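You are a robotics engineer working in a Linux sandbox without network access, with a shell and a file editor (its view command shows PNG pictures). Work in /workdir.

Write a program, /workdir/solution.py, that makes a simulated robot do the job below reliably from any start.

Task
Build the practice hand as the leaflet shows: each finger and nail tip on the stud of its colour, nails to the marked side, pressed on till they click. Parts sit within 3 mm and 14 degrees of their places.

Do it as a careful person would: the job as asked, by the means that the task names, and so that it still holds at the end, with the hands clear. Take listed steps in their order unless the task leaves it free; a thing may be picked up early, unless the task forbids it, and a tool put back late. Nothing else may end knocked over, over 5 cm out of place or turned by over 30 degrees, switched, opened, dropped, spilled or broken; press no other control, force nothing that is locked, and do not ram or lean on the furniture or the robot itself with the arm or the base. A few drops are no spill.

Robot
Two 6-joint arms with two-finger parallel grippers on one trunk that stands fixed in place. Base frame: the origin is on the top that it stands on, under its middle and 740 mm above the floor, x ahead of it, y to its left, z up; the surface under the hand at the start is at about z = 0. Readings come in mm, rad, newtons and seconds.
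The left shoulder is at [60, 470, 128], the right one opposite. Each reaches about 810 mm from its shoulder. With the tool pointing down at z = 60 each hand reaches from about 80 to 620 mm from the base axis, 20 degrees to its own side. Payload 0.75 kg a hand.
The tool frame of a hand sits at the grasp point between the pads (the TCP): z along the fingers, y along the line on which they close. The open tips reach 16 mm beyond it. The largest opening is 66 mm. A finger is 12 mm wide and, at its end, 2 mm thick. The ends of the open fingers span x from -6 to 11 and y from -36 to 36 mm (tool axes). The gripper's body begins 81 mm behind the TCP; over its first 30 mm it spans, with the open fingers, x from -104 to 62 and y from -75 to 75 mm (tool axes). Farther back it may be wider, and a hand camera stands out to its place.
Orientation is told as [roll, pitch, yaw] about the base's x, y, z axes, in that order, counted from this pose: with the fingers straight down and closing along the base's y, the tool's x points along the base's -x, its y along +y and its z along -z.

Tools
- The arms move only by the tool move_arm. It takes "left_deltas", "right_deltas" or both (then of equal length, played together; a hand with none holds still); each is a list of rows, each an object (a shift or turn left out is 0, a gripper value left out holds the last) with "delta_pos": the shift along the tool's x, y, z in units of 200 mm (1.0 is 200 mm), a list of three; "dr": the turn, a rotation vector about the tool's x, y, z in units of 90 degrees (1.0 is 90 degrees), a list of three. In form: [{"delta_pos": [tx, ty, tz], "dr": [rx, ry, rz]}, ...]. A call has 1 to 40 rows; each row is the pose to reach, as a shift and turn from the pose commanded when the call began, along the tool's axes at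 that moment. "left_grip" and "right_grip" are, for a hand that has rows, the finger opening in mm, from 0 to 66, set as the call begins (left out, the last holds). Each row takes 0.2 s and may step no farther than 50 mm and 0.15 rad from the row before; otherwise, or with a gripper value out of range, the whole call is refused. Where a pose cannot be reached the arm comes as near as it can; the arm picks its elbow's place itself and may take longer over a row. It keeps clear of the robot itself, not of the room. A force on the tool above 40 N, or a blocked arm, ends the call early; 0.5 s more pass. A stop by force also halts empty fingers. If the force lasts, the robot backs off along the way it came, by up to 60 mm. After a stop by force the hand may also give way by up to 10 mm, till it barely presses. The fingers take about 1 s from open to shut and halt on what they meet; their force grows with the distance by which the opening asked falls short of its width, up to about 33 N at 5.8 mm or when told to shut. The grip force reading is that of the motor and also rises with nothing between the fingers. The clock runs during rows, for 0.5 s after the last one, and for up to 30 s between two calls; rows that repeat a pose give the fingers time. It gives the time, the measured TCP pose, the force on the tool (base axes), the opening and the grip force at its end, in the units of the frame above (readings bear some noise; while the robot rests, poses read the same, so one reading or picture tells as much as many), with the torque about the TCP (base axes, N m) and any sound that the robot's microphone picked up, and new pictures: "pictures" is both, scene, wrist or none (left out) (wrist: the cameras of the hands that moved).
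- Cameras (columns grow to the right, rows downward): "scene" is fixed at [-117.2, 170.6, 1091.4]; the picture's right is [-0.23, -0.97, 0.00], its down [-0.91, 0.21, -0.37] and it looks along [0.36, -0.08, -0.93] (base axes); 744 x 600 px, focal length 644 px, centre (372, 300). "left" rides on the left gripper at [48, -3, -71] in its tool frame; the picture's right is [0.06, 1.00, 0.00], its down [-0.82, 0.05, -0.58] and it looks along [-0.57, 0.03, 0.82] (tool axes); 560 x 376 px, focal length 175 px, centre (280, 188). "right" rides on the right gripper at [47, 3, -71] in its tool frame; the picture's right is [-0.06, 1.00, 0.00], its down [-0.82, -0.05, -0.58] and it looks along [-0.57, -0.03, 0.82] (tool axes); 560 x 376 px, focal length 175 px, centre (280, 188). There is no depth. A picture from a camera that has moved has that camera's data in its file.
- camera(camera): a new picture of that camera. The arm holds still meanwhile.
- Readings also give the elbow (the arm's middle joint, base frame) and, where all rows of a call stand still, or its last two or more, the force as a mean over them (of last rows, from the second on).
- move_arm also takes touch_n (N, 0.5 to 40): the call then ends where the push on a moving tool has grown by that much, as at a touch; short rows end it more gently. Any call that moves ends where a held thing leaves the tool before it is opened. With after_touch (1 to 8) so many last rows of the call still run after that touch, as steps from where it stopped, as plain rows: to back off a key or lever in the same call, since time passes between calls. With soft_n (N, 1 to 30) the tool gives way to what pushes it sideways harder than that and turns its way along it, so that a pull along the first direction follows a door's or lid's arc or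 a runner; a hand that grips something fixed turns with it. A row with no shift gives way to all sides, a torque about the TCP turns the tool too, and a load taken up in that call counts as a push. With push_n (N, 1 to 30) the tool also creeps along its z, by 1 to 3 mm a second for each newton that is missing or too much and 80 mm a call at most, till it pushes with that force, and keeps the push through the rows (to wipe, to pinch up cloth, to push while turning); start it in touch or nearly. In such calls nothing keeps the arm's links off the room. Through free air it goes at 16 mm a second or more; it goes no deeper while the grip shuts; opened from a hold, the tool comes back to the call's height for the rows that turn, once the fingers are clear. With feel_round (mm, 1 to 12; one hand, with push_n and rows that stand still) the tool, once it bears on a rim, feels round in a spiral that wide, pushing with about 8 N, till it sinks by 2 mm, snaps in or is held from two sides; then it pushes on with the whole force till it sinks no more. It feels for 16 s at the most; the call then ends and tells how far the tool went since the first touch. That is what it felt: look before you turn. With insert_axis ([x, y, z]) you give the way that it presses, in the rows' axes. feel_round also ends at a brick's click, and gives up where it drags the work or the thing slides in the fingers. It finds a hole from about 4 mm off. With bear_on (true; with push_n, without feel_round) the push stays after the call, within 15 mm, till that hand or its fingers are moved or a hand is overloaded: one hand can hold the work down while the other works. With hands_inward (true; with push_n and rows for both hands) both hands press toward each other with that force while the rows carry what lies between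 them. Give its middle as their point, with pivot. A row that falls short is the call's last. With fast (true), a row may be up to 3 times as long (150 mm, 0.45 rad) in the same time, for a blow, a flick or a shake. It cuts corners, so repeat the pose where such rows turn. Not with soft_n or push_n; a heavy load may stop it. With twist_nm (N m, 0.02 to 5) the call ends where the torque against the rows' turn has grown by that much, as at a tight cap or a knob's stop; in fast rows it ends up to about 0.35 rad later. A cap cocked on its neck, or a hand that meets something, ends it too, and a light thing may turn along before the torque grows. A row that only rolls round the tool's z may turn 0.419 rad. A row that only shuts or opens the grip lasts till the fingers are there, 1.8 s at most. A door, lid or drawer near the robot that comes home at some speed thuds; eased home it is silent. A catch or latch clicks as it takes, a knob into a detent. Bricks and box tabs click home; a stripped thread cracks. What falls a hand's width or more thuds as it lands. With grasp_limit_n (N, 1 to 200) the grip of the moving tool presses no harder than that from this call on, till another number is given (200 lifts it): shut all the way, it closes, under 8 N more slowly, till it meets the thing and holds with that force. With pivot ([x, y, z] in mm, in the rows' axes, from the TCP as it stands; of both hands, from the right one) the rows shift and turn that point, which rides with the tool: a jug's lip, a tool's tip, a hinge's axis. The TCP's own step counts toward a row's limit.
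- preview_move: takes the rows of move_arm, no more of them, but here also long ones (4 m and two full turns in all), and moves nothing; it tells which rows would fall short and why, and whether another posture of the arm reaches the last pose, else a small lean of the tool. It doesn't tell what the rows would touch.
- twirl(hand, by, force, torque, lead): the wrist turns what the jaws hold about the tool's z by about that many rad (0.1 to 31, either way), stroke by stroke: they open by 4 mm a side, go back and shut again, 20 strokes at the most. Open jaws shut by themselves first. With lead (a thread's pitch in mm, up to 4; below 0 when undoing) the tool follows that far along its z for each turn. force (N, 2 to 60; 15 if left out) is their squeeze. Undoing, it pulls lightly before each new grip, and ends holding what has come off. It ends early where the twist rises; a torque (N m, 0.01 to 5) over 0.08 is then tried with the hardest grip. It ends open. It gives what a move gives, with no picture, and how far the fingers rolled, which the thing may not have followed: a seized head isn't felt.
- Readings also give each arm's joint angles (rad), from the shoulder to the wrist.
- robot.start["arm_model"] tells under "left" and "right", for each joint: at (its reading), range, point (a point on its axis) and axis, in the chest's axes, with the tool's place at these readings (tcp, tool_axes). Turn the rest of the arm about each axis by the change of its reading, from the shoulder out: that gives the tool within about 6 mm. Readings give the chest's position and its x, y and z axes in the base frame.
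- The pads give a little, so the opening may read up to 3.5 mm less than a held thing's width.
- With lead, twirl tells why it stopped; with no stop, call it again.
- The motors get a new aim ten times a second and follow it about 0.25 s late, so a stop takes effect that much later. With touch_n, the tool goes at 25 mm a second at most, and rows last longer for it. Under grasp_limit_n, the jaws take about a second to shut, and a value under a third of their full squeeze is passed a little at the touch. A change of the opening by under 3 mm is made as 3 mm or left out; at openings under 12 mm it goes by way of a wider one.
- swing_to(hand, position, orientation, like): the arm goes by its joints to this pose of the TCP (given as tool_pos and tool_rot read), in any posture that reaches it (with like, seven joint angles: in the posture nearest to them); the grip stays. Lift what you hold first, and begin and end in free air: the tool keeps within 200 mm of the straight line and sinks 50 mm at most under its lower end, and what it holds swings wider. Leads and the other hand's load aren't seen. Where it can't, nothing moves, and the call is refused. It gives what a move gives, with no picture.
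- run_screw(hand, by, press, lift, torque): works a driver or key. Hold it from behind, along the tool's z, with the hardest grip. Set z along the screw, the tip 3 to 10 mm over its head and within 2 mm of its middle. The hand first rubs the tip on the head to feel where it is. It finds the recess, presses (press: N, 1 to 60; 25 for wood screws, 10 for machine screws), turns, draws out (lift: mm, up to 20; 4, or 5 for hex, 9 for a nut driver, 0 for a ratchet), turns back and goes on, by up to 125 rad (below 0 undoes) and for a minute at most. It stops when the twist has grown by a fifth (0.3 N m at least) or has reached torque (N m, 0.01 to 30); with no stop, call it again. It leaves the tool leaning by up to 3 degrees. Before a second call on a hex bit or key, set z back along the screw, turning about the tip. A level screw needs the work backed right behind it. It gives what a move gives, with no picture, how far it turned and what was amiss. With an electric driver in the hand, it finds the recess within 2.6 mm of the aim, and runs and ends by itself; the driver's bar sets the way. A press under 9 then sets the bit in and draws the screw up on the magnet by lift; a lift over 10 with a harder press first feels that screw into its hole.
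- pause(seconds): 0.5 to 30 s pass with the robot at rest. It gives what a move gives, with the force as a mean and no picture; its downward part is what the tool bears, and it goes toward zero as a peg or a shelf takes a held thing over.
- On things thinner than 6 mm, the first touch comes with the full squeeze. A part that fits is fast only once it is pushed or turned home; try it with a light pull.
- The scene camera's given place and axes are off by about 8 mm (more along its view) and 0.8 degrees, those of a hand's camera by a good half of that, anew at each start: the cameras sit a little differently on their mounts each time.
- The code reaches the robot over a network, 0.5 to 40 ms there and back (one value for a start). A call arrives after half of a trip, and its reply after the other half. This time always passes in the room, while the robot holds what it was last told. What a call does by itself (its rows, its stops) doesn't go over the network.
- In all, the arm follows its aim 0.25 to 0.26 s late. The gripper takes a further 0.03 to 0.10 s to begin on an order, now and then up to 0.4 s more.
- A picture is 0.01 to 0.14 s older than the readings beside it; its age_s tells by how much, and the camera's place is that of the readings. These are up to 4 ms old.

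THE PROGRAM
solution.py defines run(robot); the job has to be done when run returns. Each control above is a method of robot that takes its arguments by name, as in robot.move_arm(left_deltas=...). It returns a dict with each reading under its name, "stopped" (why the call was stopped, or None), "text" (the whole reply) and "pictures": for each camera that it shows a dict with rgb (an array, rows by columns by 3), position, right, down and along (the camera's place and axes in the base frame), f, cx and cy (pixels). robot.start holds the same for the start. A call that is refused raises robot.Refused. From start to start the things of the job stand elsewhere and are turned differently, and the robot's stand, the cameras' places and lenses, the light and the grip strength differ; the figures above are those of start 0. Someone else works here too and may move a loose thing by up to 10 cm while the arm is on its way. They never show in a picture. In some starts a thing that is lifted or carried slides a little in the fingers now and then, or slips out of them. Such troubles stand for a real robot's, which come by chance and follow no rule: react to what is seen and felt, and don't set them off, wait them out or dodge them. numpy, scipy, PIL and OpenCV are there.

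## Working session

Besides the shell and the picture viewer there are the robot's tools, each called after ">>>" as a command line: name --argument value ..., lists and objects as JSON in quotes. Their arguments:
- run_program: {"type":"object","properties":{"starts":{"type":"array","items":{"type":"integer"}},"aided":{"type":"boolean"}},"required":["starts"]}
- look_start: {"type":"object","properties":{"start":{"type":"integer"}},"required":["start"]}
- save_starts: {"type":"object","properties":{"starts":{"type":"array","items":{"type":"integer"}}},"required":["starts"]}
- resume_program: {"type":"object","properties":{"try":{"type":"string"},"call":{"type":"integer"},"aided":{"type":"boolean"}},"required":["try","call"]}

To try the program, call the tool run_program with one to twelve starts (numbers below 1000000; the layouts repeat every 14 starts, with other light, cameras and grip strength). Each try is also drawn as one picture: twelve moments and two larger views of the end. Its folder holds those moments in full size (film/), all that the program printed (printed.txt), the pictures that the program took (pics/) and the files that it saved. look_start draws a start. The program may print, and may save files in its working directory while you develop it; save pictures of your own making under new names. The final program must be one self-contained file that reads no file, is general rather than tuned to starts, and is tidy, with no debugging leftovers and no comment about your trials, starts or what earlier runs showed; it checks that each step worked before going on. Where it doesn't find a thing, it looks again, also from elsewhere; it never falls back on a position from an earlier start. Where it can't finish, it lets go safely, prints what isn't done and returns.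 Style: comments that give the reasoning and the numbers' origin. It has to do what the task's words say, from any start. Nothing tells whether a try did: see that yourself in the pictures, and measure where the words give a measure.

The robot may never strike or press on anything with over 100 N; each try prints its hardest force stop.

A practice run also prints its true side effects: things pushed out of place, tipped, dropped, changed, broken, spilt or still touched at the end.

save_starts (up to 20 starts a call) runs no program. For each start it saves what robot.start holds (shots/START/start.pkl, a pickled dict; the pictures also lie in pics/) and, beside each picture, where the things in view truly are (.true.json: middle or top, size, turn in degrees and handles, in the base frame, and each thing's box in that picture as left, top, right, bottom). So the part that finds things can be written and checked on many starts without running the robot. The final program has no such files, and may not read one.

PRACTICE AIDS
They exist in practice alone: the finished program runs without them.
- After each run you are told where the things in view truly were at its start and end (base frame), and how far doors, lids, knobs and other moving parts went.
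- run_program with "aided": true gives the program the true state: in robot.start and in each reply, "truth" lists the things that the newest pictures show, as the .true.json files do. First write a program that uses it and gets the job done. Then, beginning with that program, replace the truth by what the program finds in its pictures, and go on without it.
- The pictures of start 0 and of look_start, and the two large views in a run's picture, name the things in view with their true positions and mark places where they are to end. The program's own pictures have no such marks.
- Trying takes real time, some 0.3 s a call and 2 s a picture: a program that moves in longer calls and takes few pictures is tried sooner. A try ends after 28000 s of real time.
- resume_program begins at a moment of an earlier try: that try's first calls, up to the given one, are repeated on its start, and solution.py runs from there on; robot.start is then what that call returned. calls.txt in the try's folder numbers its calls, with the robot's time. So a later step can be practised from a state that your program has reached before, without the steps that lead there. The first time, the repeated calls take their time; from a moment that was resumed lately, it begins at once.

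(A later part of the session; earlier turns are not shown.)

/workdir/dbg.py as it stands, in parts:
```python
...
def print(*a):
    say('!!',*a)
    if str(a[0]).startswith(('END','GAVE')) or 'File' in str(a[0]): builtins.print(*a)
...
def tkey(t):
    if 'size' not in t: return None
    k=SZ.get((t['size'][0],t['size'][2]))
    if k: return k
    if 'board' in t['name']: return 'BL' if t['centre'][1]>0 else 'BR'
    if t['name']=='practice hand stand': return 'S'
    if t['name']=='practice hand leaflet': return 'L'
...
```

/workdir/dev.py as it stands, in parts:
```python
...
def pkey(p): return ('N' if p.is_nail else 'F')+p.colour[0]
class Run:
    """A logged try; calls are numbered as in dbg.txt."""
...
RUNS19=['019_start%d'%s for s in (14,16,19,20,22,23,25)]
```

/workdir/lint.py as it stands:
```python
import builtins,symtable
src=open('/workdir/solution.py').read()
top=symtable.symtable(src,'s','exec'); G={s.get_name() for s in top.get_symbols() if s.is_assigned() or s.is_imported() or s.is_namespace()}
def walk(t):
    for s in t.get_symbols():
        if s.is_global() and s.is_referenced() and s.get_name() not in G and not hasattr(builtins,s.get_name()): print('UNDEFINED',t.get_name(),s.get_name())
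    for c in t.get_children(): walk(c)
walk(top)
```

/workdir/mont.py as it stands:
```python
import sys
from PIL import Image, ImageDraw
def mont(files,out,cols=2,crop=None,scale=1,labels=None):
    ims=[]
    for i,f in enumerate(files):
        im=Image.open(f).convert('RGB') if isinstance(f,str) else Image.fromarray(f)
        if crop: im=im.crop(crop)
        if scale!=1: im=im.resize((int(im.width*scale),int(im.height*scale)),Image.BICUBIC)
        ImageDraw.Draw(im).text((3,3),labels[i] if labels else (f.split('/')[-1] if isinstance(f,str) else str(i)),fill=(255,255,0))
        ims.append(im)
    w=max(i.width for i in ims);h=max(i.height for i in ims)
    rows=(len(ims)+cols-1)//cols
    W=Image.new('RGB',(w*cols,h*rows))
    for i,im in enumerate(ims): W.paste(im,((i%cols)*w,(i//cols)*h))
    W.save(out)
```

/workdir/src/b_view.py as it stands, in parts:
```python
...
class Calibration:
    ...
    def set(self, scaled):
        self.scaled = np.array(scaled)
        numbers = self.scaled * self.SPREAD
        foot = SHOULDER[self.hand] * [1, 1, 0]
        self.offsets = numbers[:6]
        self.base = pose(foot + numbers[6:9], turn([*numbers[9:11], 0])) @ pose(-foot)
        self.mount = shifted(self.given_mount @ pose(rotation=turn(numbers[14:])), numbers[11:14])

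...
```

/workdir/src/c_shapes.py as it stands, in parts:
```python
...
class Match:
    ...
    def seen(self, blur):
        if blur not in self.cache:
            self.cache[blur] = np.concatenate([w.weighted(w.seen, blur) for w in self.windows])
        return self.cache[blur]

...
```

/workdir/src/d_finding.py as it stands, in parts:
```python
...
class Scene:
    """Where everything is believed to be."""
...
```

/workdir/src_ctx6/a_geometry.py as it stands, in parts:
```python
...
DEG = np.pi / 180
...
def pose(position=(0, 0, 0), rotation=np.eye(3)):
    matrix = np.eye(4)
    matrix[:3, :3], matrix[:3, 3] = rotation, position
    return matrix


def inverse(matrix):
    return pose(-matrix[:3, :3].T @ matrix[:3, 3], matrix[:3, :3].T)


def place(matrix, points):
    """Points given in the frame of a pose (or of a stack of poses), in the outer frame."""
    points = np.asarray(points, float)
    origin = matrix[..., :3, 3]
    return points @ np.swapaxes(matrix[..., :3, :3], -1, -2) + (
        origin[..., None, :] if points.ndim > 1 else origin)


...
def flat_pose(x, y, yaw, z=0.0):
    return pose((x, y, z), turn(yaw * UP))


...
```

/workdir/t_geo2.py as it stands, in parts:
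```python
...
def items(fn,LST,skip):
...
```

```bash
cd /workdir && cat > t_peck.py <<'E'
import sys,re,glob
for d in sys.argv[1:]:
    L=open('runs/'+d+'/dbg.txt').read().split('\n'); sp=''; last=0
    for l in L:
        v=[re.sub(' +',',',x.strip()) for x in re.findall(r'\[([^\]]*)\]',l)]; n=l.split(' ')[0]
        if '== mount' in l: print(d[-2:],l)
        elif 'SPOIL' in l: sp='(%s|%s)'%(v[0],l.split()[-1]); last=int(n[1:])
        elif ' above ' in l: ab='%dc ab %s'%(int(n[1:])-last,v[0]); last=int(n[1:])
        elif ' pecked ' in l: print(' ',sp,ab,'->',v[0],'Fz',v[2].split(',')[-1],'T',v[3] if len(v)>3 else '',l.split(']')[-1].replace(' tilt ','t').replace(' yaw ',' y')); sp=''
        elif ' pushed ' in l: print('    push',l.split()[2],v[0],'F',v[2],'T',v[3] if len(v)>3 else '',l.split(']')[-1].replace(' tilt ','t').replace(' yaw ',' y'))
        elif any(w in l for w in ('>>','!!','MOUNTED','skipped')) and 'left out' not in l: print('   ',re.sub(' +',' ',l)[:110])
E
python3 t_peck.py 020_start36 020_start40
```

```text
36 #65 == mount Fr
  (0.,-0.|0) 5c ab 0.2,-0.,13.2 -> 2.3,1.1,4.1 Fz 10.5 T 3.1,0.3,3. t9 y0
  (0.,-0.|0) 2c ab 0.6,0.3,13.2 -> -0.7,-0.,4.1 Fz 9.5 T 4.3,0.4,3. t8 y0
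  (-1.5,-0.3|0) 7c ab 0.4,-0.5,14.3 -> 2.2,-0.5,7.1 Fz 11.6 T 7.4,-0.1,6. t17 y0
  (0.,-0.|-6) 3c ab -0.5,0.,12.9 -> 1.9,-0.8,7.4 Fz 15. T 8.5,-0.9,7. t18 y-6
  (-2.,-1.6|0) 2c ab 0.1,0.6,13.4 -> 2.3,0.7,5.8 Fz 12.4 T 7.4,-0.1,5. t18 y0
  (-0.,0.|10) 3c ab -0.7,0.1,12.4 -> 0.2,0.1,7.9 Fz 15.8 T 8.2,2.,7. t19 y9
  (0.,0.|0) 6c ab -0.2,-0.5,12.8 -> -1.,-1.7,5.7 Fz 14.6 T 7.5,-0.2,5. t19 y-2
  (0.1,-3.5|0) 2c ab 0.4,-0.2,13.8 -> -0.5,0.9,8. Fz 15.4 T 8.5,-0.,8. t16 y-2
  (0.,-0.|14) 3c ab -0.5,-0.4,13.2 -> -0.1,-0.5,8.1 Fz 16.4 T 9.2,2.1,8. t17 y11
  (0.,-0.|0) 4c ab 0.1,0.3,12.8 -> 0.3,-0.,9.1 Fz 15.5 T 9.1,3.1,9. t17 y-2
36 #117 == mount Fr
   12c ab -0.5,-0.5,13.1 -> 2.,1.,1.6 Fz 5.2 T 1.3,1.,1. t3 y0
    push 8 1.7,0.9,1.2 F 1.8,-5.1,8. T 1.4,-0.,1. t2 y0
    push 11 1.1,0.9,1. F 1.2,-4.6,9.5 T 0.5,-0.1,1. t1 y0
    push 14 0.8,0.8,1. F 1.4,-5.7,14.8 T 0.6,-1.1,1. t0 y0
    #132 >> left heard: snap
    push 17 -1.2,0.5,-0. F 2.,-5.4,17. T 0.5,-0.1,0. t1 y0
    #135 MOUNTED Fr TRUE [1.4 1. 0. ] tilt 0 yaw -2 real t=359
36 #152 == mount Fy
  (0.,0.|0) 6c ab 0.3,0.1,14.1 -> 0.2,1.2,1.2 Fz 5.7 T 1.,0.7,1. t1 y-6
  (0.,0.|0) 3c ab 0.4,-0.3,13.1 -> -0.1,1.2,1.2 Fz 6.9 T -0.,0.6,1. t1 y-6
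  (-0.3,1.5|0) 3c ab 0.7,-0.2,13.8 -> -0.,-0.2,1.3 Fz 6.7 T 1.,0.7,1. t1 y-6
  (0.,-0.|6) 4c ab -0.3,0.8,13. -> 1.2,1.6,7.1 Fz 13.5 T 4.1,0.5,7. t7 y0
  (2.4,0.6|0) 3c ab -0.1,-0.1,13.6 -> 1.5,0.1,8.3 Fz 11.5 T 8.3,-1.1,9. t11 y-4
  (0.,-0.|-10) 6c ab -0.8,0.4,13. -> 1.6,1.3,6.1 Fz 12.9 T 5.2,-0.4,6. t11 y-13
  (0.,0.|0) 2c ab -0.4,-0.1,12.6 -> 0.,0.,7.1 Fz 13.7 T 10.2,-0.9,7. t16 y-2
  (2.9,2.|0) 3c ab -0.1,-0.1,12.9 -> 1.,0.1,6.8 Fz 12.8 T 15.,1.6,7. t21 y-2
  (0.,0.|-14) 4c ab 0.7,0.2,12.3 -> 0.3,-0.4,6. Fz 10.7 T 11.4,-2.8,6. t22 y-17
  (-0.,0.|0) 3c ab -0.3,0.,13.9 -> 0.,0.4,6. Fz 12.5 T 13.2,-0.3,6. t24 y-4
36 #204 == mount Fy
   11c ab 0.3,-0.2,13.4 -> 1.4,0.8,2.8 Fz 5.6 T 2.2,-0.3,1. t3 y-2
    push 8 1.3,0.8,2.5 F 2.6,-7.6,9.8 T 2.2,-0.3,1. t3 y-2
    push 11 1.2,0.8,2.5 F 2.4,-7.6,13.8 T 2.2,-0.3,1. t3 y-2
    #217 >> left heard: snap
    push 14 0.2,0.5,1.5 F 2.8,-7.6,14. T 1.2,-0.4,0. t0 y-2
    #220 MOUNTED Fy TRUE [ 0.2 -0.4 0. ] tilt 0 yaw -2 real t=456
36 #258 == mount Nr
  (0.,-0.|0) 4c ab -0.1,-0.5,13. -> -0.5,1.3,3.5 Fz 6.7 T 1.8,0.,5. t3 y2
  (0.,-0.|0) 2c ab 0.7,0.3,13. -> -0.6,1.3,3. Fz 10.2 T 1.8,0.,5. t3 y2
  (1.5,-0.2|0) 2c ab 0.5,-0.,13.6 -> -1.5,1.1,8.1 Fz 12.5 T 3.9,-0.8,10. t4 y2
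  (0.,0.|6) 7c ab 0.1,0.8,14. -> -0.2,1.5,6.4 Fz 11.2 T 1.8,0.,8. t4 y9
  (-1.7,1.8|0) 3c ab 0.4,-0.4,12.4 -> -1.3,-0.3,8.2 Fz 11.5 T 0.8,-0.1,10. t5 y2
  (-0.,-0.|10) 5c ab -0.3,0.4,13. -> -0.2,1.5,6.6 Fz 11.6 T 2.7,1.1,8. t5 y13
  (-0.,0.|0) 3c ab 0.4,0.,12.7 -> -0.4,1.2,3.6 Fz 10.3 T 2.7,1.1,5. t5 y2
  (3.3,1.2|0) 2c ab 0.2,-0.2,13.3 -> -1.2,0.4,7.8 Fz 11.4 T 5.8,0.4,10. t5 y2
    #298 skipped
  (0.,-0.|0) 6c ab -0.2,0.8,12.7 -> -0.5,1.,3.4 Fz 10.5 T 2.8,0.1,5. t5 y2
36 #306 == mount Nr
   10c ab 0.4,-0.3,12.3 -> -1.3,1.1,6.5 Fz 2. T 2.8,0.1,9. t4 y2
   4c ab -0.2,-0.4,12.6 -> -0.8,0.9,2.4 Fz 10.6 T 2.8,0.1,5. t5 y2
    push 8 -0.5,0.8,1.8 F 0.4,1.5,10.4 T 3.8,0.2,4. t5 y2
    push 11 -0.4,0.8,1.6 F -0.4,2.,12.3 T 3.8,0.2,4. t5 y2
    push 14 -0.3,0.8,1.3 F 2.,7.8,17.1 T 3.8,0.2,4. t6 y2
    push 17 -0.3,0.9,0.9 F 0.5,4.1,16.6 T 3.8,0.2,4. t6 y2
    push 20 -0.6,0.9,-1.6 F 1.8,7.5,17.6 T 3.8,0.2,1. t6 y2
    #325 >> right heard: snap
    push 24 -0.2,1.1,-2.7 F 1.2,8.9,24.3 T 3.8,0.2,0. t6 y2
    #328 MOUNTED Nr TRUE [1.8 0. 1. ] tilt 4 yaw 2 real t=613
    #332 !! END calls 332 real 620 cpu 75 mounted 3 failures 0
40 #71 == mount Fr
  (-0.,-0.|0) 3c ab -0.1,0.5,13.7 -> 0.2,0.2,7.7 Fz 14.5 T -1.,1.1,8. t5 y-2
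  (0.,-0.|0) 3c ab 0.3,-0.1,14. -> 0.5,0.,1.5 Fz 5.5 T 0.,1.1,2. t6 y-2
  (1.5,0.4|0) 4c ab 0.4,-0.3,13.7 -> -1.1,0.5,9.2 Fz 16.3 T 0.,1.1,9. t5 y-2
  (0.,-0.|6) 7c ab -0.1,-0.2,13.2 -> -0.1,-0.,7.5 Fz 13.5 T -1.,0.1,8. t5 y4
  (2.4,0.5|0) 3c ab -0.3,-0.4,13.5 -> -1.7,-0.9,1.3 Fz 6.2 T -0.,0.1,2. t5 y-2
  (0.,0.|-10) 3c ab 0.8,0.1,13.2 -> 0.3,0.4,8.1 Fz 15.1 T 0.,1.1,8. t6 y-12
  (0.,-0.|0) 4c ab -0.1,-0.1,13. -> -0.1,0.7,8.3 Fz 15.1 T -1.,1.1,9. t5 y-1
  (3.5,0.3|0) 5c ab 0.3,-0.7,12.8 -> 0.1,0.,10.3 Fz 15.1 T 3.,1.,10. t6 y-2
  (-0.,0.|-14) 3c ab 0.8,0.2,13.1 -> 0.7,0.5,7.8 Fz 14.6 T 0.,1.1,8. t5 y-16
  (0.,-0.|0) 3c ab -0.3,0.6,13.6 -> -0.1,0.1,7.8 Fz 12.1 T -1.,0.1,8. t5 y-1
40 #124 == mount Fr
   10c ab 0.1,0.,14. -> -1.4,0.8,7.8 Fz 12.8 T -2.,0.1,9. t6 y-1
   3c ab -0.2,-0.7,13.6 -> 0.6,0.3,2. Fz 7.2 T -1.,0.1,3. t7 y-1
    push 8 0.6,0.3,1.6 F 0.6,-1.4,12.3 T -0.,0.1,3. t7 y-1
    push 11 0.3,0.6,1.4 F -0.7,-1.3,12.6 T -0.,0.1,2. t7 y-1
    #139 >> left heard: snap
    push 14 1.8,0.5,-1.4 F -3.5,3.9,14.7 T 1.,0.,0. t1 y-1
    #142 MOUNTED Fr TRUE [ 2. -0. 0.] tilt 0 yaw -1 real t=372
40 #159 == mount Fg
  (-0.,-0.|0) 3c ab 0.5,0.1,13.7 -> -0.9,0.2,5.9 Fz 13. T 2.8,0.1,8.5 t2 y0
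  (0.,-0.|0) 3c ab -0.5,0.2,12.9 -> -0.7,0.6,6.4 Fz 11.9 T 2.8,0.1,8.5 t2 y0
  (-0.3,1.5|0) 2c ab -0.2,-0.8,13.1 -> -0.5,-0.6,6.5 Fz 10.4 T 2.8,1.1,8.5 t2 y0
  (-0.,-0.|-6) 3c ab 0.3,0.5,13.5 -> -1.,0.3,0.1 Fz 2.1 T 1.8,0.1,2.5 t2 y-6
  (-2.1,1.3|0) 2c ab -0.6,-0.,13.1 -> 0.4,0.2,7.5 Fz 14.4 T 1.8,1.1,9.5 t2 y0
  (0.,0.|10) 2c ab -0.2,-0.5,12.7 -> -0.8,0.2,6.4 Fz 13.4 T 2.8,0.1,8.5 t2 y9
  (-0.,-0.|0) 4c ab 0.4,0.2,13. -> -1.5,-0.4,0.3 Fz 2.7 T 1.8,0.1,2.5 t3 y0
  (3.5,-0.2|0) 7c ab 0.7,-0.,15.3 -> 0.6,0.7,8. Fz 13.9 T 6.7,-0.1,9.5 t2 y0
  (0.,-0.|-14) 4c ab 0.1,-0.9,12.9 -> -0.9,0.4,6. Fz 12. T 2.7,-0.9,8.5 t3 y-14
  (0.,0.|0) 4c ab -0.4,0.1,13.3 -> -0.6,0.6,7.6 Fz 14. T 2.8,0.1,8.5 t4 y0
40 #208 == mount Fg
   14c ab 0.1,-0.4,14.8 -> -0.1,0.6,6.3 Fz 8.4 T 3.8,1.,9.5 t3 y0
   3c ab 0.6,-0.1,13.4 -> 0.9,0.7,6.9 Fz 13.1 T 4.8,1.,9.5 t3 y0
   3c ab -0.1,-0.6,12.7 -> -0.9,0.3,5.6 Fz 12.3 T 2.8,1.1,8.5 t3 y6
   4c ab 0.8,-0.1,12.9 -> -1.4,-0.2,4. Fz 2.4 T 2.8,0.1,6.5 t3 y-9
    push 8 -1.6,-0.3,-1.4 F 1.8,-3.,5.7 T 1.8,0.1,1.5 t3 y-9
    push 11 -1.7,-0.2,-2.5 F 0.7,-4.,15.1 T 1.8,0.1,0.5 t3 y-9
    #234 >> left heard: snap
    push 14 -2.4,-0.4,-3. F 1.3,-3.5,18.4 T 0.8,0.1,0.5 t1 y-9
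    #237 MOUNTED Fg TRUE [0.8 0.1 0.5] tilt 0 yaw -9 real t=484
40 #255 == mount Fp
  (-0.,-0.|0) 3c ab 0.2,0.5,13.8 -> -0.3,1.,7.8 Fz 13.3 T 0.8,1.5,10. t2 y0
  (-0.,-0.|0) 3c ab -0.3,-0.3,12.6 -> 0.2,1.,7.5 Fz 14.9 T 1.8,0.5,10. t2 y0
  (-0.8,1.2|0) 2c ab 0.2,-0.6,13.1 -> -1.2,-0.6,5.5 Fz 13.3 T -1.2,0.6,8. t2 y0
  (0.,-0.|-6) 2c ab -0.1,0.2,14.1 -> -2.2,0.1,-0.4 Fz 2.3 T -0.2,-0.5,2. t2 y-3
  (1.7,1.8|0) 2c ab -0.4,0.2,12.7 -> -0.6,1.,7.7 Fz 15. T 2.9,3.4,10. t2 y0
  (-0.,-0.|10) 2c ab 0.4,0.3,12.5 -> 0.3,0.9,7.8 Fz 15.1 T 0.8,1.5,10. t2 y11
  (-0.,-0.|0) 2c ab 0.2,0.,12.9 -> -2.,0.6,5.7 Fz 11.1 T -0.2,1.5,8. t2 y2
  (3.4,0.8|0) 2c ab -0.2,-0.6,12.7 -> -0.5,1.3,7.7 Fz 14.4 T 3.9,2.4,10. t2 y0
  (-0.,-0.|-14) 3c ab -0.1,0.,13.3 -> -2.1,0.2,5.4 Fz 12.6 T -0.2,0.5,8. t2 y-13
  (-0.,-0.|0) 3c ab 0.4,0.5,13.5 -> 0.1,1.4,7.5 Fz 13.8 T 1.8,1.5,10. t2 y0
40 #294 == mount Fp
   11c ab 0.4,-0.3,12. -> -0.,1.1,5.5 Fz 13.9 T 2.8,1.4,10. t2 y0
   3c ab 0.4,0.1,13.9 -> 0.1,1.1,5.6 Fz 13.2 T 2.8,1.4,10. t2 y0
   3c ab 0.3,0.1,12.9 -> -0.2,1.3,5.5 Fz 12.5 T 2.8,1.4,10. t2 y9
   4c ab 0.3,0.5,13.5 -> -0.2,1.,5.6 Fz 12. T 2.8,0.4,10. t2 y-6
   3c ab 0.7,-0.1,12.9 -> 0.3,0.9,5.6 Fz 11.2 T 2.8,0.4,10. t2 y0
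   3c ab 0.4,-0.6,13. -> 0.2,0.7,5.5 Fz 13.4 T 2.8,0.4,10. t2 y9
   5c ab -0.2,0.4,14. -> 0.7,1.4,5.5 Fz 12.4 T 3.8,0.4,10. t2 y-6
   3c ab -0.4,-0.,13.1 -> 0.7,1.,5.5 Fz 13.1 T 2.8,1.4,10. t2 y17
   4c ab -0.6,-0.5,13.4 -> -0.1,0.2,5.5 Fz 12.3 T 2.8,-0.6,10. t2 y-14
    #332 !! The purple finger: it did not click home.
40 #350 == mount Fp
  (0.,0.|0) 4c ab -0.5,0.1,13.6 -> 1.3,0.1,2.5 Fz 10.4 T -0.2,-0.5,1. t2 y0
  (0.,0.|0) 4c ab 0.6,-0.1,13.8 -> 1.2,0.1,2.4 Fz 10.1 T -0.2,-0.5,1. t1 y0
  (1.4,-0.5|0) 7c ab 0.6,-1.7,13.5 -> -0.1,0.4,2.3 Fz 10.8 T -0.2,0.5,1. t2 y0
  (-0.,0.|6) 2c ab -0.3,0.1,13.7 -> -1.1,0.8,11.4 Fz 16.3 T -2.2,1.6,10. t1 y6
  (2.2,-1.2|0) 6c ab -0.4,0.1,13.9 -> -0.4,1.,2.3 Fz 9.2 T 0.8,0.5,1. t1 y0
  (-0.,-0.|10) 3c ab 0.1,-0.1,13.3 -> 0.4,0.4,10. Fz 16.4 T -1.2,0.6,9. t1 y9
  (0.,0.|0) 2c ab -0.2,0.2,13.1 -> -0.6,1.,11.3 Fz 16.6 T -2.2,1.6,10. t1 y0
  (1.4,-3.2|0) 3c ab -0.,-0.5,12.7 -> -0.6,0.3,11.4 Fz 17.7 T -1.3,-2.4,10. t1 y0
  (-0.,-0.|-14) 3c ab -0.2,0.4,13.5 -> 0.7,0.9,9.6 Fz 15.5 T -1.2,0.6,8. t0 y-13
  (0.,0.|0) 4c ab -0.3,0.3,13.5 -> 0.3,0.8,10.1 Fz 15.5 T -2.2,0.6,9. t0 y0
40 #403 == mount Fp
   10c ab 0.1,-0.2,13.1 -> 1.5,0.5,2.2 Fz 9.6 T -0.2,-0.5,1. t2 y0
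    push 8 1.5,0.5,2.2 F -1.2,3.6,8.6 T -0.2,-0.5,1. t2 y0
    #414 >> left heard: snap
    push 11 1.4,0.1,1.2 F 0.4,-1.8,15.1 T -0.2,-0.5,0. t1 y0
    #417 MOUNTED Fp TRUE [-0.2 0.3 0. ] tilt 0 yaw 0 real t=726
40 #433 == mount Nr
  (-0.,0.|0) 3c ab -0.2,0.5,13.9 -> -0.8,0.3,2.2 Fz 4.9 T 2.,-0.,6. t4 y-3
  (0.,0.|0) 7c ab -0.4,-0.1,12.3 -> -0.7,0.5,1.3 Fz 9. T 3.,1.,5. t6 y-3
  (1.1,1.1|0) 2c ab 0.1,-0.2,12.8 -> -1.3,-0.4,3. Fz 6.9 T 4.,-0.,7. t8 y-3
  (-0.,0.|6) 6c ab 0.4,0.6,12.9 -> -0.2,0.6,2. Fz 9.1 T 4.,-0.,6. t8 y2
  (0.3,-2.5|0) 3c ab -0.3,-0.1,12.9 -> 0.6,-0.6,6.9 Fz 4.6 T 4.9,-4.1,10. t8 y-3
  (-0.,0.|-10) 2c ab -0.4,0.5,12.5 -> -0.5,0.8,4.8 Fz 9. T 4.,-0.,9. t8 y-13
  (-0.,0.|0) 7c ab -0.2,-0.3,14.8 -> -0.,0.9,2.1 Fz 9.7 T 4.,-0.,6. t9 y-3
  (3.4,0.7|0) 2c ab 0.4,0.2,13.2 -> 0.2,0.6,5.2 Fz 12.9 T 9.,0.9,9. t9 y-3
  (-0.,0.|-14) 3c ab -0.4,0.2,13. -> -0.3,0.7,4.6 Fz 7.6 T 5.,-1.1,9. t9 y-16
  (0.,0.|0) 7c ab 0.9,0.6,14.7 -> -0.2,0.8,2.5 Fz 6.1 T 5.,-0.1,6. t9 y-3
40 #490 == mount Nr
   10c ab 0.1,-0.7,12.6 -> -0.7,-0.3,1.7 Fz 4.9 T 4.,-0.,7. t7 y-3
    push 8 -0.7,0.2,-0.1 F 1.2,4.1,9.7 T 4.,-0.,5. t7 y-3
    push 11 -0.7,0.2,-0.6 F 2.7,4.1,13.4 T 4.,-0.,5. t7 y-3
    push 14 -0.7,-0.2,-1.2 F 0.4,2.,15.6 T 4.,-0.,4. t7 y-3
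    push 17 -0.7,-0.2,-1.5 F 2.2,4.4,20.4 T 4.,-0.,4. t7 y-3
    #504 >> right heard: snap
    push 20 -1.2,0.1,-5.7 F 2.8,6.4,19.2 T 3.,-0.,0. t4 y-3
    #507 MOUNTED Nr TRUE [ 2. -0. 0.] tilt 2 yaw -3 real t=852
    #510 !! END calls 510 real 860 cpu 85 mounted 4 failures 1
```

```bash
cd /workdir && export OMP_NUM_THREADS=1 OPENBLAS_NUM_THREADS=1 && cat > t_col.py <<'E'
from dev import *
names=RUNS19+['020_start%d'%s for s in (28,34,36,40)]
P={pkey(p):p for p in Scene().parts}; acc={k:[] for k in P}
for name in names:
    R=Run(name); seen=set()
    for o in R.L:
        T={tkey(t):t for t in o.get('truth') or []}
        if 'S' not in T or o['held'] is not None: continue
        S=flat_pose(*T['S']['centre'][:2],T['S']['yaw']*DEG)@pose(7*X)
        for k,p in P.items():
            if k in T and T[k]['tilt']<1.5 and T['S'].get('tilt',0)<1:
                d=place(inverse(S),T[k]['centre'])-p.middle-p.seat[:3,3]; key=(k,tuple(T[k]['centre']),tuple(T['S']['centre']))
                if np.linalg.norm(d)<4 and key not in seen: seen.add(key); acc[k].append(d)
for k,v in acc.items():
    if v: print(k,len(v),np.mean(v,0),np.std(v,0))
print(T['S'])
E
python3 t_col.py; python3 t_peck.py 020_start28 020_start34 | grep -v "^  (" | cut -c1-100 | head -120
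```

```text
Fr 41 [ 1.21 -0.04 -0.  ] [0.49 0.41 0.  ]
Fy 31 [ 0.96  0.12 -0.  ] [0.46 0.41 0.  ]
Fg 25 [0.51 0.03 0.5 ] [0.39 0.4  0.  ]
Fb 20 [ 0.06 -0.13 -0.  ] [0.36 0.4  0.  ]
Fp 17 [-0.38 -0.1  -0.  ] [0.4  0.44 0.  ]
Nr 7 [ 1.36 -0.39 -0.  ] [0.45 0.42 0.  ]
Ny 4 [ 1.5  -0.54  0.  ] [0.43 0.35 0.  ]
Ng 3 [ 0.75 -0.12  0.  ] [0.   0.12 0.  ]
Nb 2 [0.25 0.17 0.5 ] [0.   0.17 0.  ]
Np 1 [-1.25  0.    0.5 ] [0. 0. 0.]
{'name': 'practice hand stand', 'centre': [210.0, 11.0, 57.0], 'size': [138.0, 124.0, 114.0], 'yaw': -179.0, 'tilt': 0, 'foot_top_z': [0.0, 114.0]}
28 #68 == mount Fr
28 #132 == mount Fr
   14c ab -0.2,-0.1,12.9 -> -0.8,-0.1,2.3 Fz 8.2 T 1.7,-0.,1. t2 y-2
    push 8 -0.8,-0.,2.1 F -0.9,0.4,9. T 1.7,-0.,1. t2 y-2
    push 11 -0.8,-0.,1.9 F 0.,0.3,13. T 1.7,-0.,1. t2 y-2
    #148 >> left heard: snap
    push 14 -1.,0.,1.2 F -0.9,-1.,14.6 T 1.7,-0.,0. t1 y-2
    #151 MOUNTED Fr TRUE [ 1.7 -0. 0. ] tilt 0 yaw -2 real t=365
28 #165 == mount Fy
28 #232 == mount Fy
   15c ab -1.2,-0.3,13.1 -> -0.8,-0.2,0.9 Fz 5.5 T 1.1,-0.2,1. t0 y-2
    push 8 -0.8,-0.2,0.6 F 1.7,-5.4,10.7 T 1.1,-0.2,1. t0 y-2
    push 11 -0.8,0.,0.4 F -1.3,-0.9,12.7 T 1.2,0.8,1. t0 y-2
    push 14 -0.8,0.3,0.2 F 1.5,-4.5,16.2 T 1.2,0.8,1. t0 y-2
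    #250 >> left heard: snap
    push 17 -1.2,0.3,-1. F 1.8,-4.7,20. T 1.2,0.8,0. t0 y-2
    #253 MOUNTED Fy TRUE [ 1.1 -0.2 0. ] tilt 0 yaw -2 real t=471
28 #270 == mount Fg
28 #331 == mount Fg
   11c ab -0.4,0.3,13.8 -> -0.3,-0.4,0.4 Fz 5.1 T 0.7,-0.5,1.5 t1 y0
    push 8 -0.3,-0.3,-0. F 1.4,-3.9,13. T 0.7,-0.5,1.5 t1 y0
    push 11 0.,-0.3,-0.1 F 0.5,-3.6,11.7 T 1.7,-0.6,0.5 t1 y0
    push 14 -0.2,-0.3,-0.3 F 2.7,-7.6,16.2 T 1.7,-0.6,0.5 t1 y0
    #345 >> left heard: snap
    push 17 -0.1,-0.5,-1.2 F 2.2,-5.,17.6 T 0.7,-0.5,0.5 t1 y0
    #348 MOUNTED Fg TRUE [ 0.7 -0.5 0.5] tilt 0 yaw 0 real t=590
28 #365 == mount Ng
28 #430 == mount Ng
   14c ab 0.1,-0.2,13.2 -> 1.2,0.7,4.7 Fz 4.6 T -1.2,0.7,8. t6 y0
   6c ab -0.4,0.5,12.5 -> 1.2,0.9,4.4 Fz 5.5 T -1.2,0.7,8. t6 y0
   7c ab -0.6,0.1,13.3 -> 1.,0.7,5.1 Fz 4.4 T -1.3,-0.3,8. t6 y9
   6c ab 0.8,-0.2,12.7 -> -0.7,-0.1,5.6 Fz 5.1 T -2.3,-0.1,9. t6 y-8
   7c ab 0.1,0.,12.2 -> 0.7,0.6,4.1 Fz 6.9 T -2.2,0.9,8. t8 y0
   5c ab 0.,0.1,13.8 -> -0.2,0.4,4.1 Fz 5.1 T -3.3,-0.,8. t11 y9
   8c ab 1.1,-0.9,12. -> 0.,0.7,4.6 Fz 4.8 T -3.2,1.,8. t11 y-6
   5c ab -0.1,-0.3,13.5 -> -0.4,0.6,5.4 Fz 5.3 T -3.3,-0.,9. t11 y17
   4c ab -0.1,-0.8,12.8 -> -0.1,0.9,4.4 Fz 4.9 T -3.1,2.,8. t11 y-15
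    #491 !! The green nail tip: it did not click home.
28 #514 == mount Ng
28 #573 == mount Ng
   14c ab -1.3,0.2,11.3 -> -1.6,0.4,7.5 Fz 6. T -3.3,-0.,10. t3 y4
   5c ab 0.5,-0.5,12.9 -> 1.,-0.,5.4 Fz 5.6 T -0.3,-0.4,8. t4 y4
   4c ab -0.5,-0.7,12.9 -> 0.2,-0.,6.1 Fz 5.2 T -1.3,-0.3,8. t6 y11
   7c ab -0.,-0.4,13.4 -> 0.4,0.2,5.6 Fz 4.4 T -1.2,0.7,8. t6 y-4
   3c ab 0.8,0.2,13.4 -> 0.3,-0.1,6.2 Fz 4.9 T -2.3,-0.1,9. t7 y4
   3c ab -0.2,0.5,13.3 -> -0.4,0.,5.8 Fz 4.4 T -2.3,-0.1,8. t9 y11
   5c ab -0.3,-0.,12.6 -> -0.,0.,5.2 Fz 4.8 T -2.2,0.9,8. t8 y-4
   5c ab 0.6,0.3,13.4 -> -0.3,0.1,6.3 Fz 6.4 T -2.3,-0.1,9. t9 y20
   3c ab -0.7,0.5,13. -> -0.4,0.2,5.3 Fz 5.6 T -3.2,1.,8. t10 y-11
    #621 !! The green nail tip: it did not click home.
28 #650 == mount Ng
28 #703 == mount Ng
   15c ab -1.6,0.9,16.3 -> -0.,0.1,4.8 Fz 5.2 T -2.3,-0.1,8. t7 y0
   6c ab -0.8,0.1,12.4 -> -0.3,0.2,4.4 Fz 5.9 T -2.3,-0.1,8. t8 y0
   6c ab 0.3,-0.1,13.7 -> -0.4,0.2,5.2 Fz 3.3 T -2.3,-0.1,8. t8 y9
   8c ab -0.8,-0.,12.8 -> -1.7,0.6,5.2 Fz 2. T -3.2,1.,9. t8 y-6
   7c ab -0.5,0.3,13.6 -> -0.2,0.1,4.7 Fz 4.9 T -2.3,-0.1,8. t9 y0
   8c ab -0.8,1.2,12.9 -> -0.7,0.2,4.9 Fz 4.6 T -2.3,-0.1,8. t9 y9
   8c ab 0.9,-0.9,13.1 -> -0.3,0.3,4.6 Fz 1.1 T -2.2,0.9,8. t9 y-6
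   8c ab 1.3,-0.6,11. -> -0.4,0.1,5.1 Fz 6.2 T -2.3,-0.1,9. t9 y17
   5c ab -0.5,0.6,12.4 -> -0.8,0.1,4.6 Fz 4.5 T -3.2,1.,8. t11 y-15
    #773 !! The green nail tip: it did not click home.
28 #794 == mount Ng
28 #857 == mount Ng
   18c ab 1.4,0.3,13.9 -> 1.2,0.5,3.5 Fz 2.6 T -1.2,0.7,9. t5 y0
    push 8 1.2,0.7,-1.2 F -1.3,-4.5,6.8 T -1.2,0.7,5. t5 y0
    #876 >> right heard: snap
    push 11 1.1,0.2,-5.3 F 0.3,1.2,10.9 T -1.2,0.7,0. t5 y0
    #879 MOUNTED Ng TRUE [-0.3 -0.4 1. ] tilt 4 yaw 0 real t=1260
    #882 !! END calls 882 real 1267 cpu 98 mounted 4 failures 3
34 #79 == mount Fr
34 #124 == mount Fr
   10c ab -0.4,-0.3,13.2 -> 3.5,0.1,12.6 Fz 19.7 T 2.,1.,12. t20 y-2
   3c ab 0.4,-0.3,12.7 -> 4.5,-0.3,11.5 Fz 15.3 T 2.,0.,12. t31 y0
   5c ab 0.2,-0.5,12.8 -> 0.3,-1.1,5.4 Fz 14.6 T -1.,0.,6. t40 y6
   4c ab -0.1,0.5,12.6 -> -1.6,2.7,1.7 Fz 7.1 T -3.,4.,2. t41 y-8
    push 8 -8.9,1.5,-6.5 F 0.6,1.,5.3 T -10.,3.,-5. t39 y-9
   6c ab -0.4,-0.1,12.2 -> -0.2,-0.1,4.2 Fz 16.2 T -2.,1.,6. t37 y0
   7c ab 0.4,-0.1,12.4 -> -1.3,0.7,2.8 Fz 14.6 T -3.,1.,4. t37 y6
    push 8 -3.3,0.5,0.3 F 1.3,-4.7,7.1 T -5.,1.,2. t37 y8
    push 11 -5.5,0.,-0.7 F 1.1,-4.4,14.2 T -9.,0.,2. t27 y8
    push 14 -24.2,-5.8,-21.5 F 0.3,0.2,0.5 T -35.,-6.,-17. t11 y9
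   8c ab -0.2,-0.6,12.9 -> -0.4,-0.6,3.9 Fz 14.8 T -15.,3.,7. t19 y-6
    push 8 -1.,-0.7,3.7 F 1.6,-4.2,9.7 T -15.,3.,6. t19 y-6
    push 11 -8.,-2.9,-4.6 F 2.,-0.8,7.6 T -24.,1.,-2. t27 y-6
    push 14 -12.7,-2.,-7.7 F 2.6,0.2,14.7 T -28.,2.,-5. t26 y-6
   8c ab -0.3,0.6,12.9 -> -1.,-0.9,2.5 Fz 14. T -17.,-5.,4. t28 y18
    push 8 -9.2,-2.9,-7. F -0.4,-0.1,5.2 T -26.,-7.,-5. t32 y18
   6c ab 0.1,-0.8,12.7 -> 0.,-1.2,1.9 Fz 10. T -18.,5.,3. t34 y-13
    push 8 -1.1,-0.9,1.3 F 0.8,-2.5,9.6 T -19.,5.,2. t34 y-13
    push 11 -7.,-0.1,-4.8 F 1.7,-0.9,9.2 T -25.,6.,-5. t39 y-13
    push 14 -18.9,-3.6,-20. F 1.4,-0.6,0.9 T -36.,5.,-19. t37 y-11
    #184 !! The red finger: it did not click home.
34 #232 == mount Fr
34 #281 == mount Fr
   11c ab 0.,0.4,12.8 -> 4.2,1.2,11.4 Fz 19.1 T 3.,3.,10. t9 y0
   6c ab 0.2,0.4,13.2 -> 3.8,0.2,11.5 Fz 18.7 T 3.,2.,11. t8 y0
   3c ab -0.2,-0.,12.4 -> 4.1,-0.1,11.1 Fz 14.3 T 3.,2.,10. t8 y6
   5c ab 0.4,-0.8,13.1 -> 4.2,-1.7,4.9 Fz 7.4 T 4.,-0.,4. t8 y-9
   6c ab -0.,0.2,12.7 -> 2.6,-1.4,7.8 Fz 13.1 T 6.,0.9,7. t14 y0
   4c ab -0.1,-0.2,12.8 -> 1.8,-0.5,5.4 Fz 14. T 5.,0.9,5. t15 y6
   3c ab -0.2,-0.1,12.6 -> 2.5,-0.8,9.9 Fz 20.4 T 9.,0.9,9. t15 y-9
   4c ab -0.1,0.3,12.8 -> 1.1,0.1,7.3 Fz 18.5 T 8.,1.9,6. t20 y13
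   4c ab -0.2,-0.4,13.4 -> 2.5,0.4,10.4 Fz 19.7 T 9.,2.9,10. t19 y-18
    #326 !! The red finger: it did not click home.
34 #353 == mount Fr
34 #398 == mount Fr
   10c ab -0.8,0.1,13.5 -> 2.6,1.,12.7 Fz 20.6 T 0.,2.,12. t16 y0
   3c ab -0.3,0.3,12.8 -> 4.1,0.5,12.5 Fz 19.3 T 2.,1.,12. t25 y0
   4c ab 0.4,-0.1,12.6 -> 5.8,1.2,11.2 Fz 14.2 T 4.,2.,11. t39 y6
   6c ab 0.1,-0.2,14. -> -0.7,2.3,3.7 Fz 12.7 T -1.,3.,4. t41 y-9
    push 8 -7.7,1.9,-4. F 3.,2.1,4.5 T -9.,3.2,-4. t39 y-9
    push 11 -19.5,-3.6,-17.9 F 0.4,-0.8,2.2 T -20.,-1.6,-17. t39 y-11
   7c ab 0.5,-0.,13.4 -> -1.3,3.3,1.8 Fz 10.5 T -2.9,4.1,3. t36 y-2
    push 8 -2.3,3.1,0.8 F 2.,-4.5,9.5 T -3.9,4.1,2. t36 y-2
    push 11 -4.1,2.9,-0.2 F 2.2,-4.6,14.4 T -6.9,4.2,2. t27 y0
    push 14 -9.3,2.7,-4.9 F 4.2,-4.2,13.1 T -18.9,4.4,-1. t4 y0
    push 17 -12.8,1.6,-6.9 F 3.1,-4.2,18.1 T -21.9,4.8,-2. t11 y0
   10c ab -0.2,-0.2,12.6 -> -0.5,-0.6,4. Fz 16.5 T -14.1,-0.5,7. t16 y8
   8c ab -0.6,-0.2,12.4 -> -0.1,-0.9,3.9 Fz 15.4 T -13.9,3.5,7. t17 y-9
```

```bash
cd /workdir; ls; wc -l src/*.py; cat build.sh
```

```text
__pycache__
build.sh
cache_cal0.pkl
cache_cal006_1.pkl
cache_cal006_4.pkl
cache_cal006_6.pkl
cache_cal006_7.pkl
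cache_cal015_0.pkl
cache_cal015_1.pkl
cache_cal015_11.pkl
cache_cal015_12.pkl
cache_cal015_13.pkl
cache_cal015_2.pkl
cache_cal015_3.pkl
cache_cal015_5.pkl
cache_cal015_8.pkl
cache_cal015_9.pkl
cache_cal1.pkl
cache_cal2.pkl
cache_cal3.pkl
cache_cal4.pkl
cache_cal5.pkl
cache_cal6.pkl
cache_cal7.pkl
cache_parts0.pkl
cache_parts1.pkl
cache_parts11.pkl
cache_parts12.pkl
cache_parts13.pkl
cache_parts2.pkl
cache_parts3.pkl
cache_parts5.pkl
cache_parts8.pkl
cache_parts9.pkl
cache_sc015_0.pkl
cache_sc015_1.pkl
cache_sc015_11.pkl
cache_sc015_12.pkl
cache_sc015_13.pkl
cache_sc015_2.pkl
cache_sc015_3.pkl
cache_sc015_5.pkl
cache_sc015_8.pkl
cache_sc015_9.pkl
cal0.py
cal1.pkl
cal1.py
cal2.py
cal3.py
cal_s0.py
calx.txt
dbg.py
dev.py
ed.py
exp
fr.npy
fr2.npz
fr5.npy
kin.py
layouts.pkl
lint.py
mkcache.py
mklay.py
mkres.py
mont.py
pics
plot.py
runs
shots
show.py
solution.py
src
src_ctx6
start0
t_apex.py
t_b.py
t_c2.py
t_c3.py
t_cal.py
t_calls.py
t_col.py
t_cr.py
t_crease.py
t_f2.py
t_fake.py
t_far.py
t_find.py
t_fr.py
t_fr2.py
t_fr3.py
t_fr4.py
t_fr5.py
t_fr6.py
t_geo.py
t_geo2.py
t_h.py
t_h2.py
t_h3.py
t_h4.py
t_h5.py
t_i.py
t_insp.py
t_j.py
t_map.py
t_miss.py
t_miss2.py
t_moved.py
t_peck.py
t_plan.py
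t_pr2.py
t_press.py
t_prev.py
t_reach.py
t_show.py
t_spin.py
t_st.py
t_st2.py
t_w.py
t_y.py
v
x_peck.py
xlib.py
zoom.py
   139 src/a_geometry.py
   275 src/b_view.py
   234 src/c_shapes.py
   343 src/d_finding.py
   180 src/e_room.py
   208 src/f_arm.py
   183 src/g_looking.py
   230 src/h_planning.py
   285 src/i_building.py
  2077 total
#!/bin/bash
# build.sh dev [extra.py] | final
cd /workdir
if [ "$1" = final ]; then cat src/*.py | grep -v '#dbg' | python3 -c "import sys;print(sys.stdin.read().rstrip())" > solution.py
else cat src/*.py dbg.py $2 > solution.py; fi
python3 -m py_compile solution.py && wc -l solution.py
python3 lint.py
```

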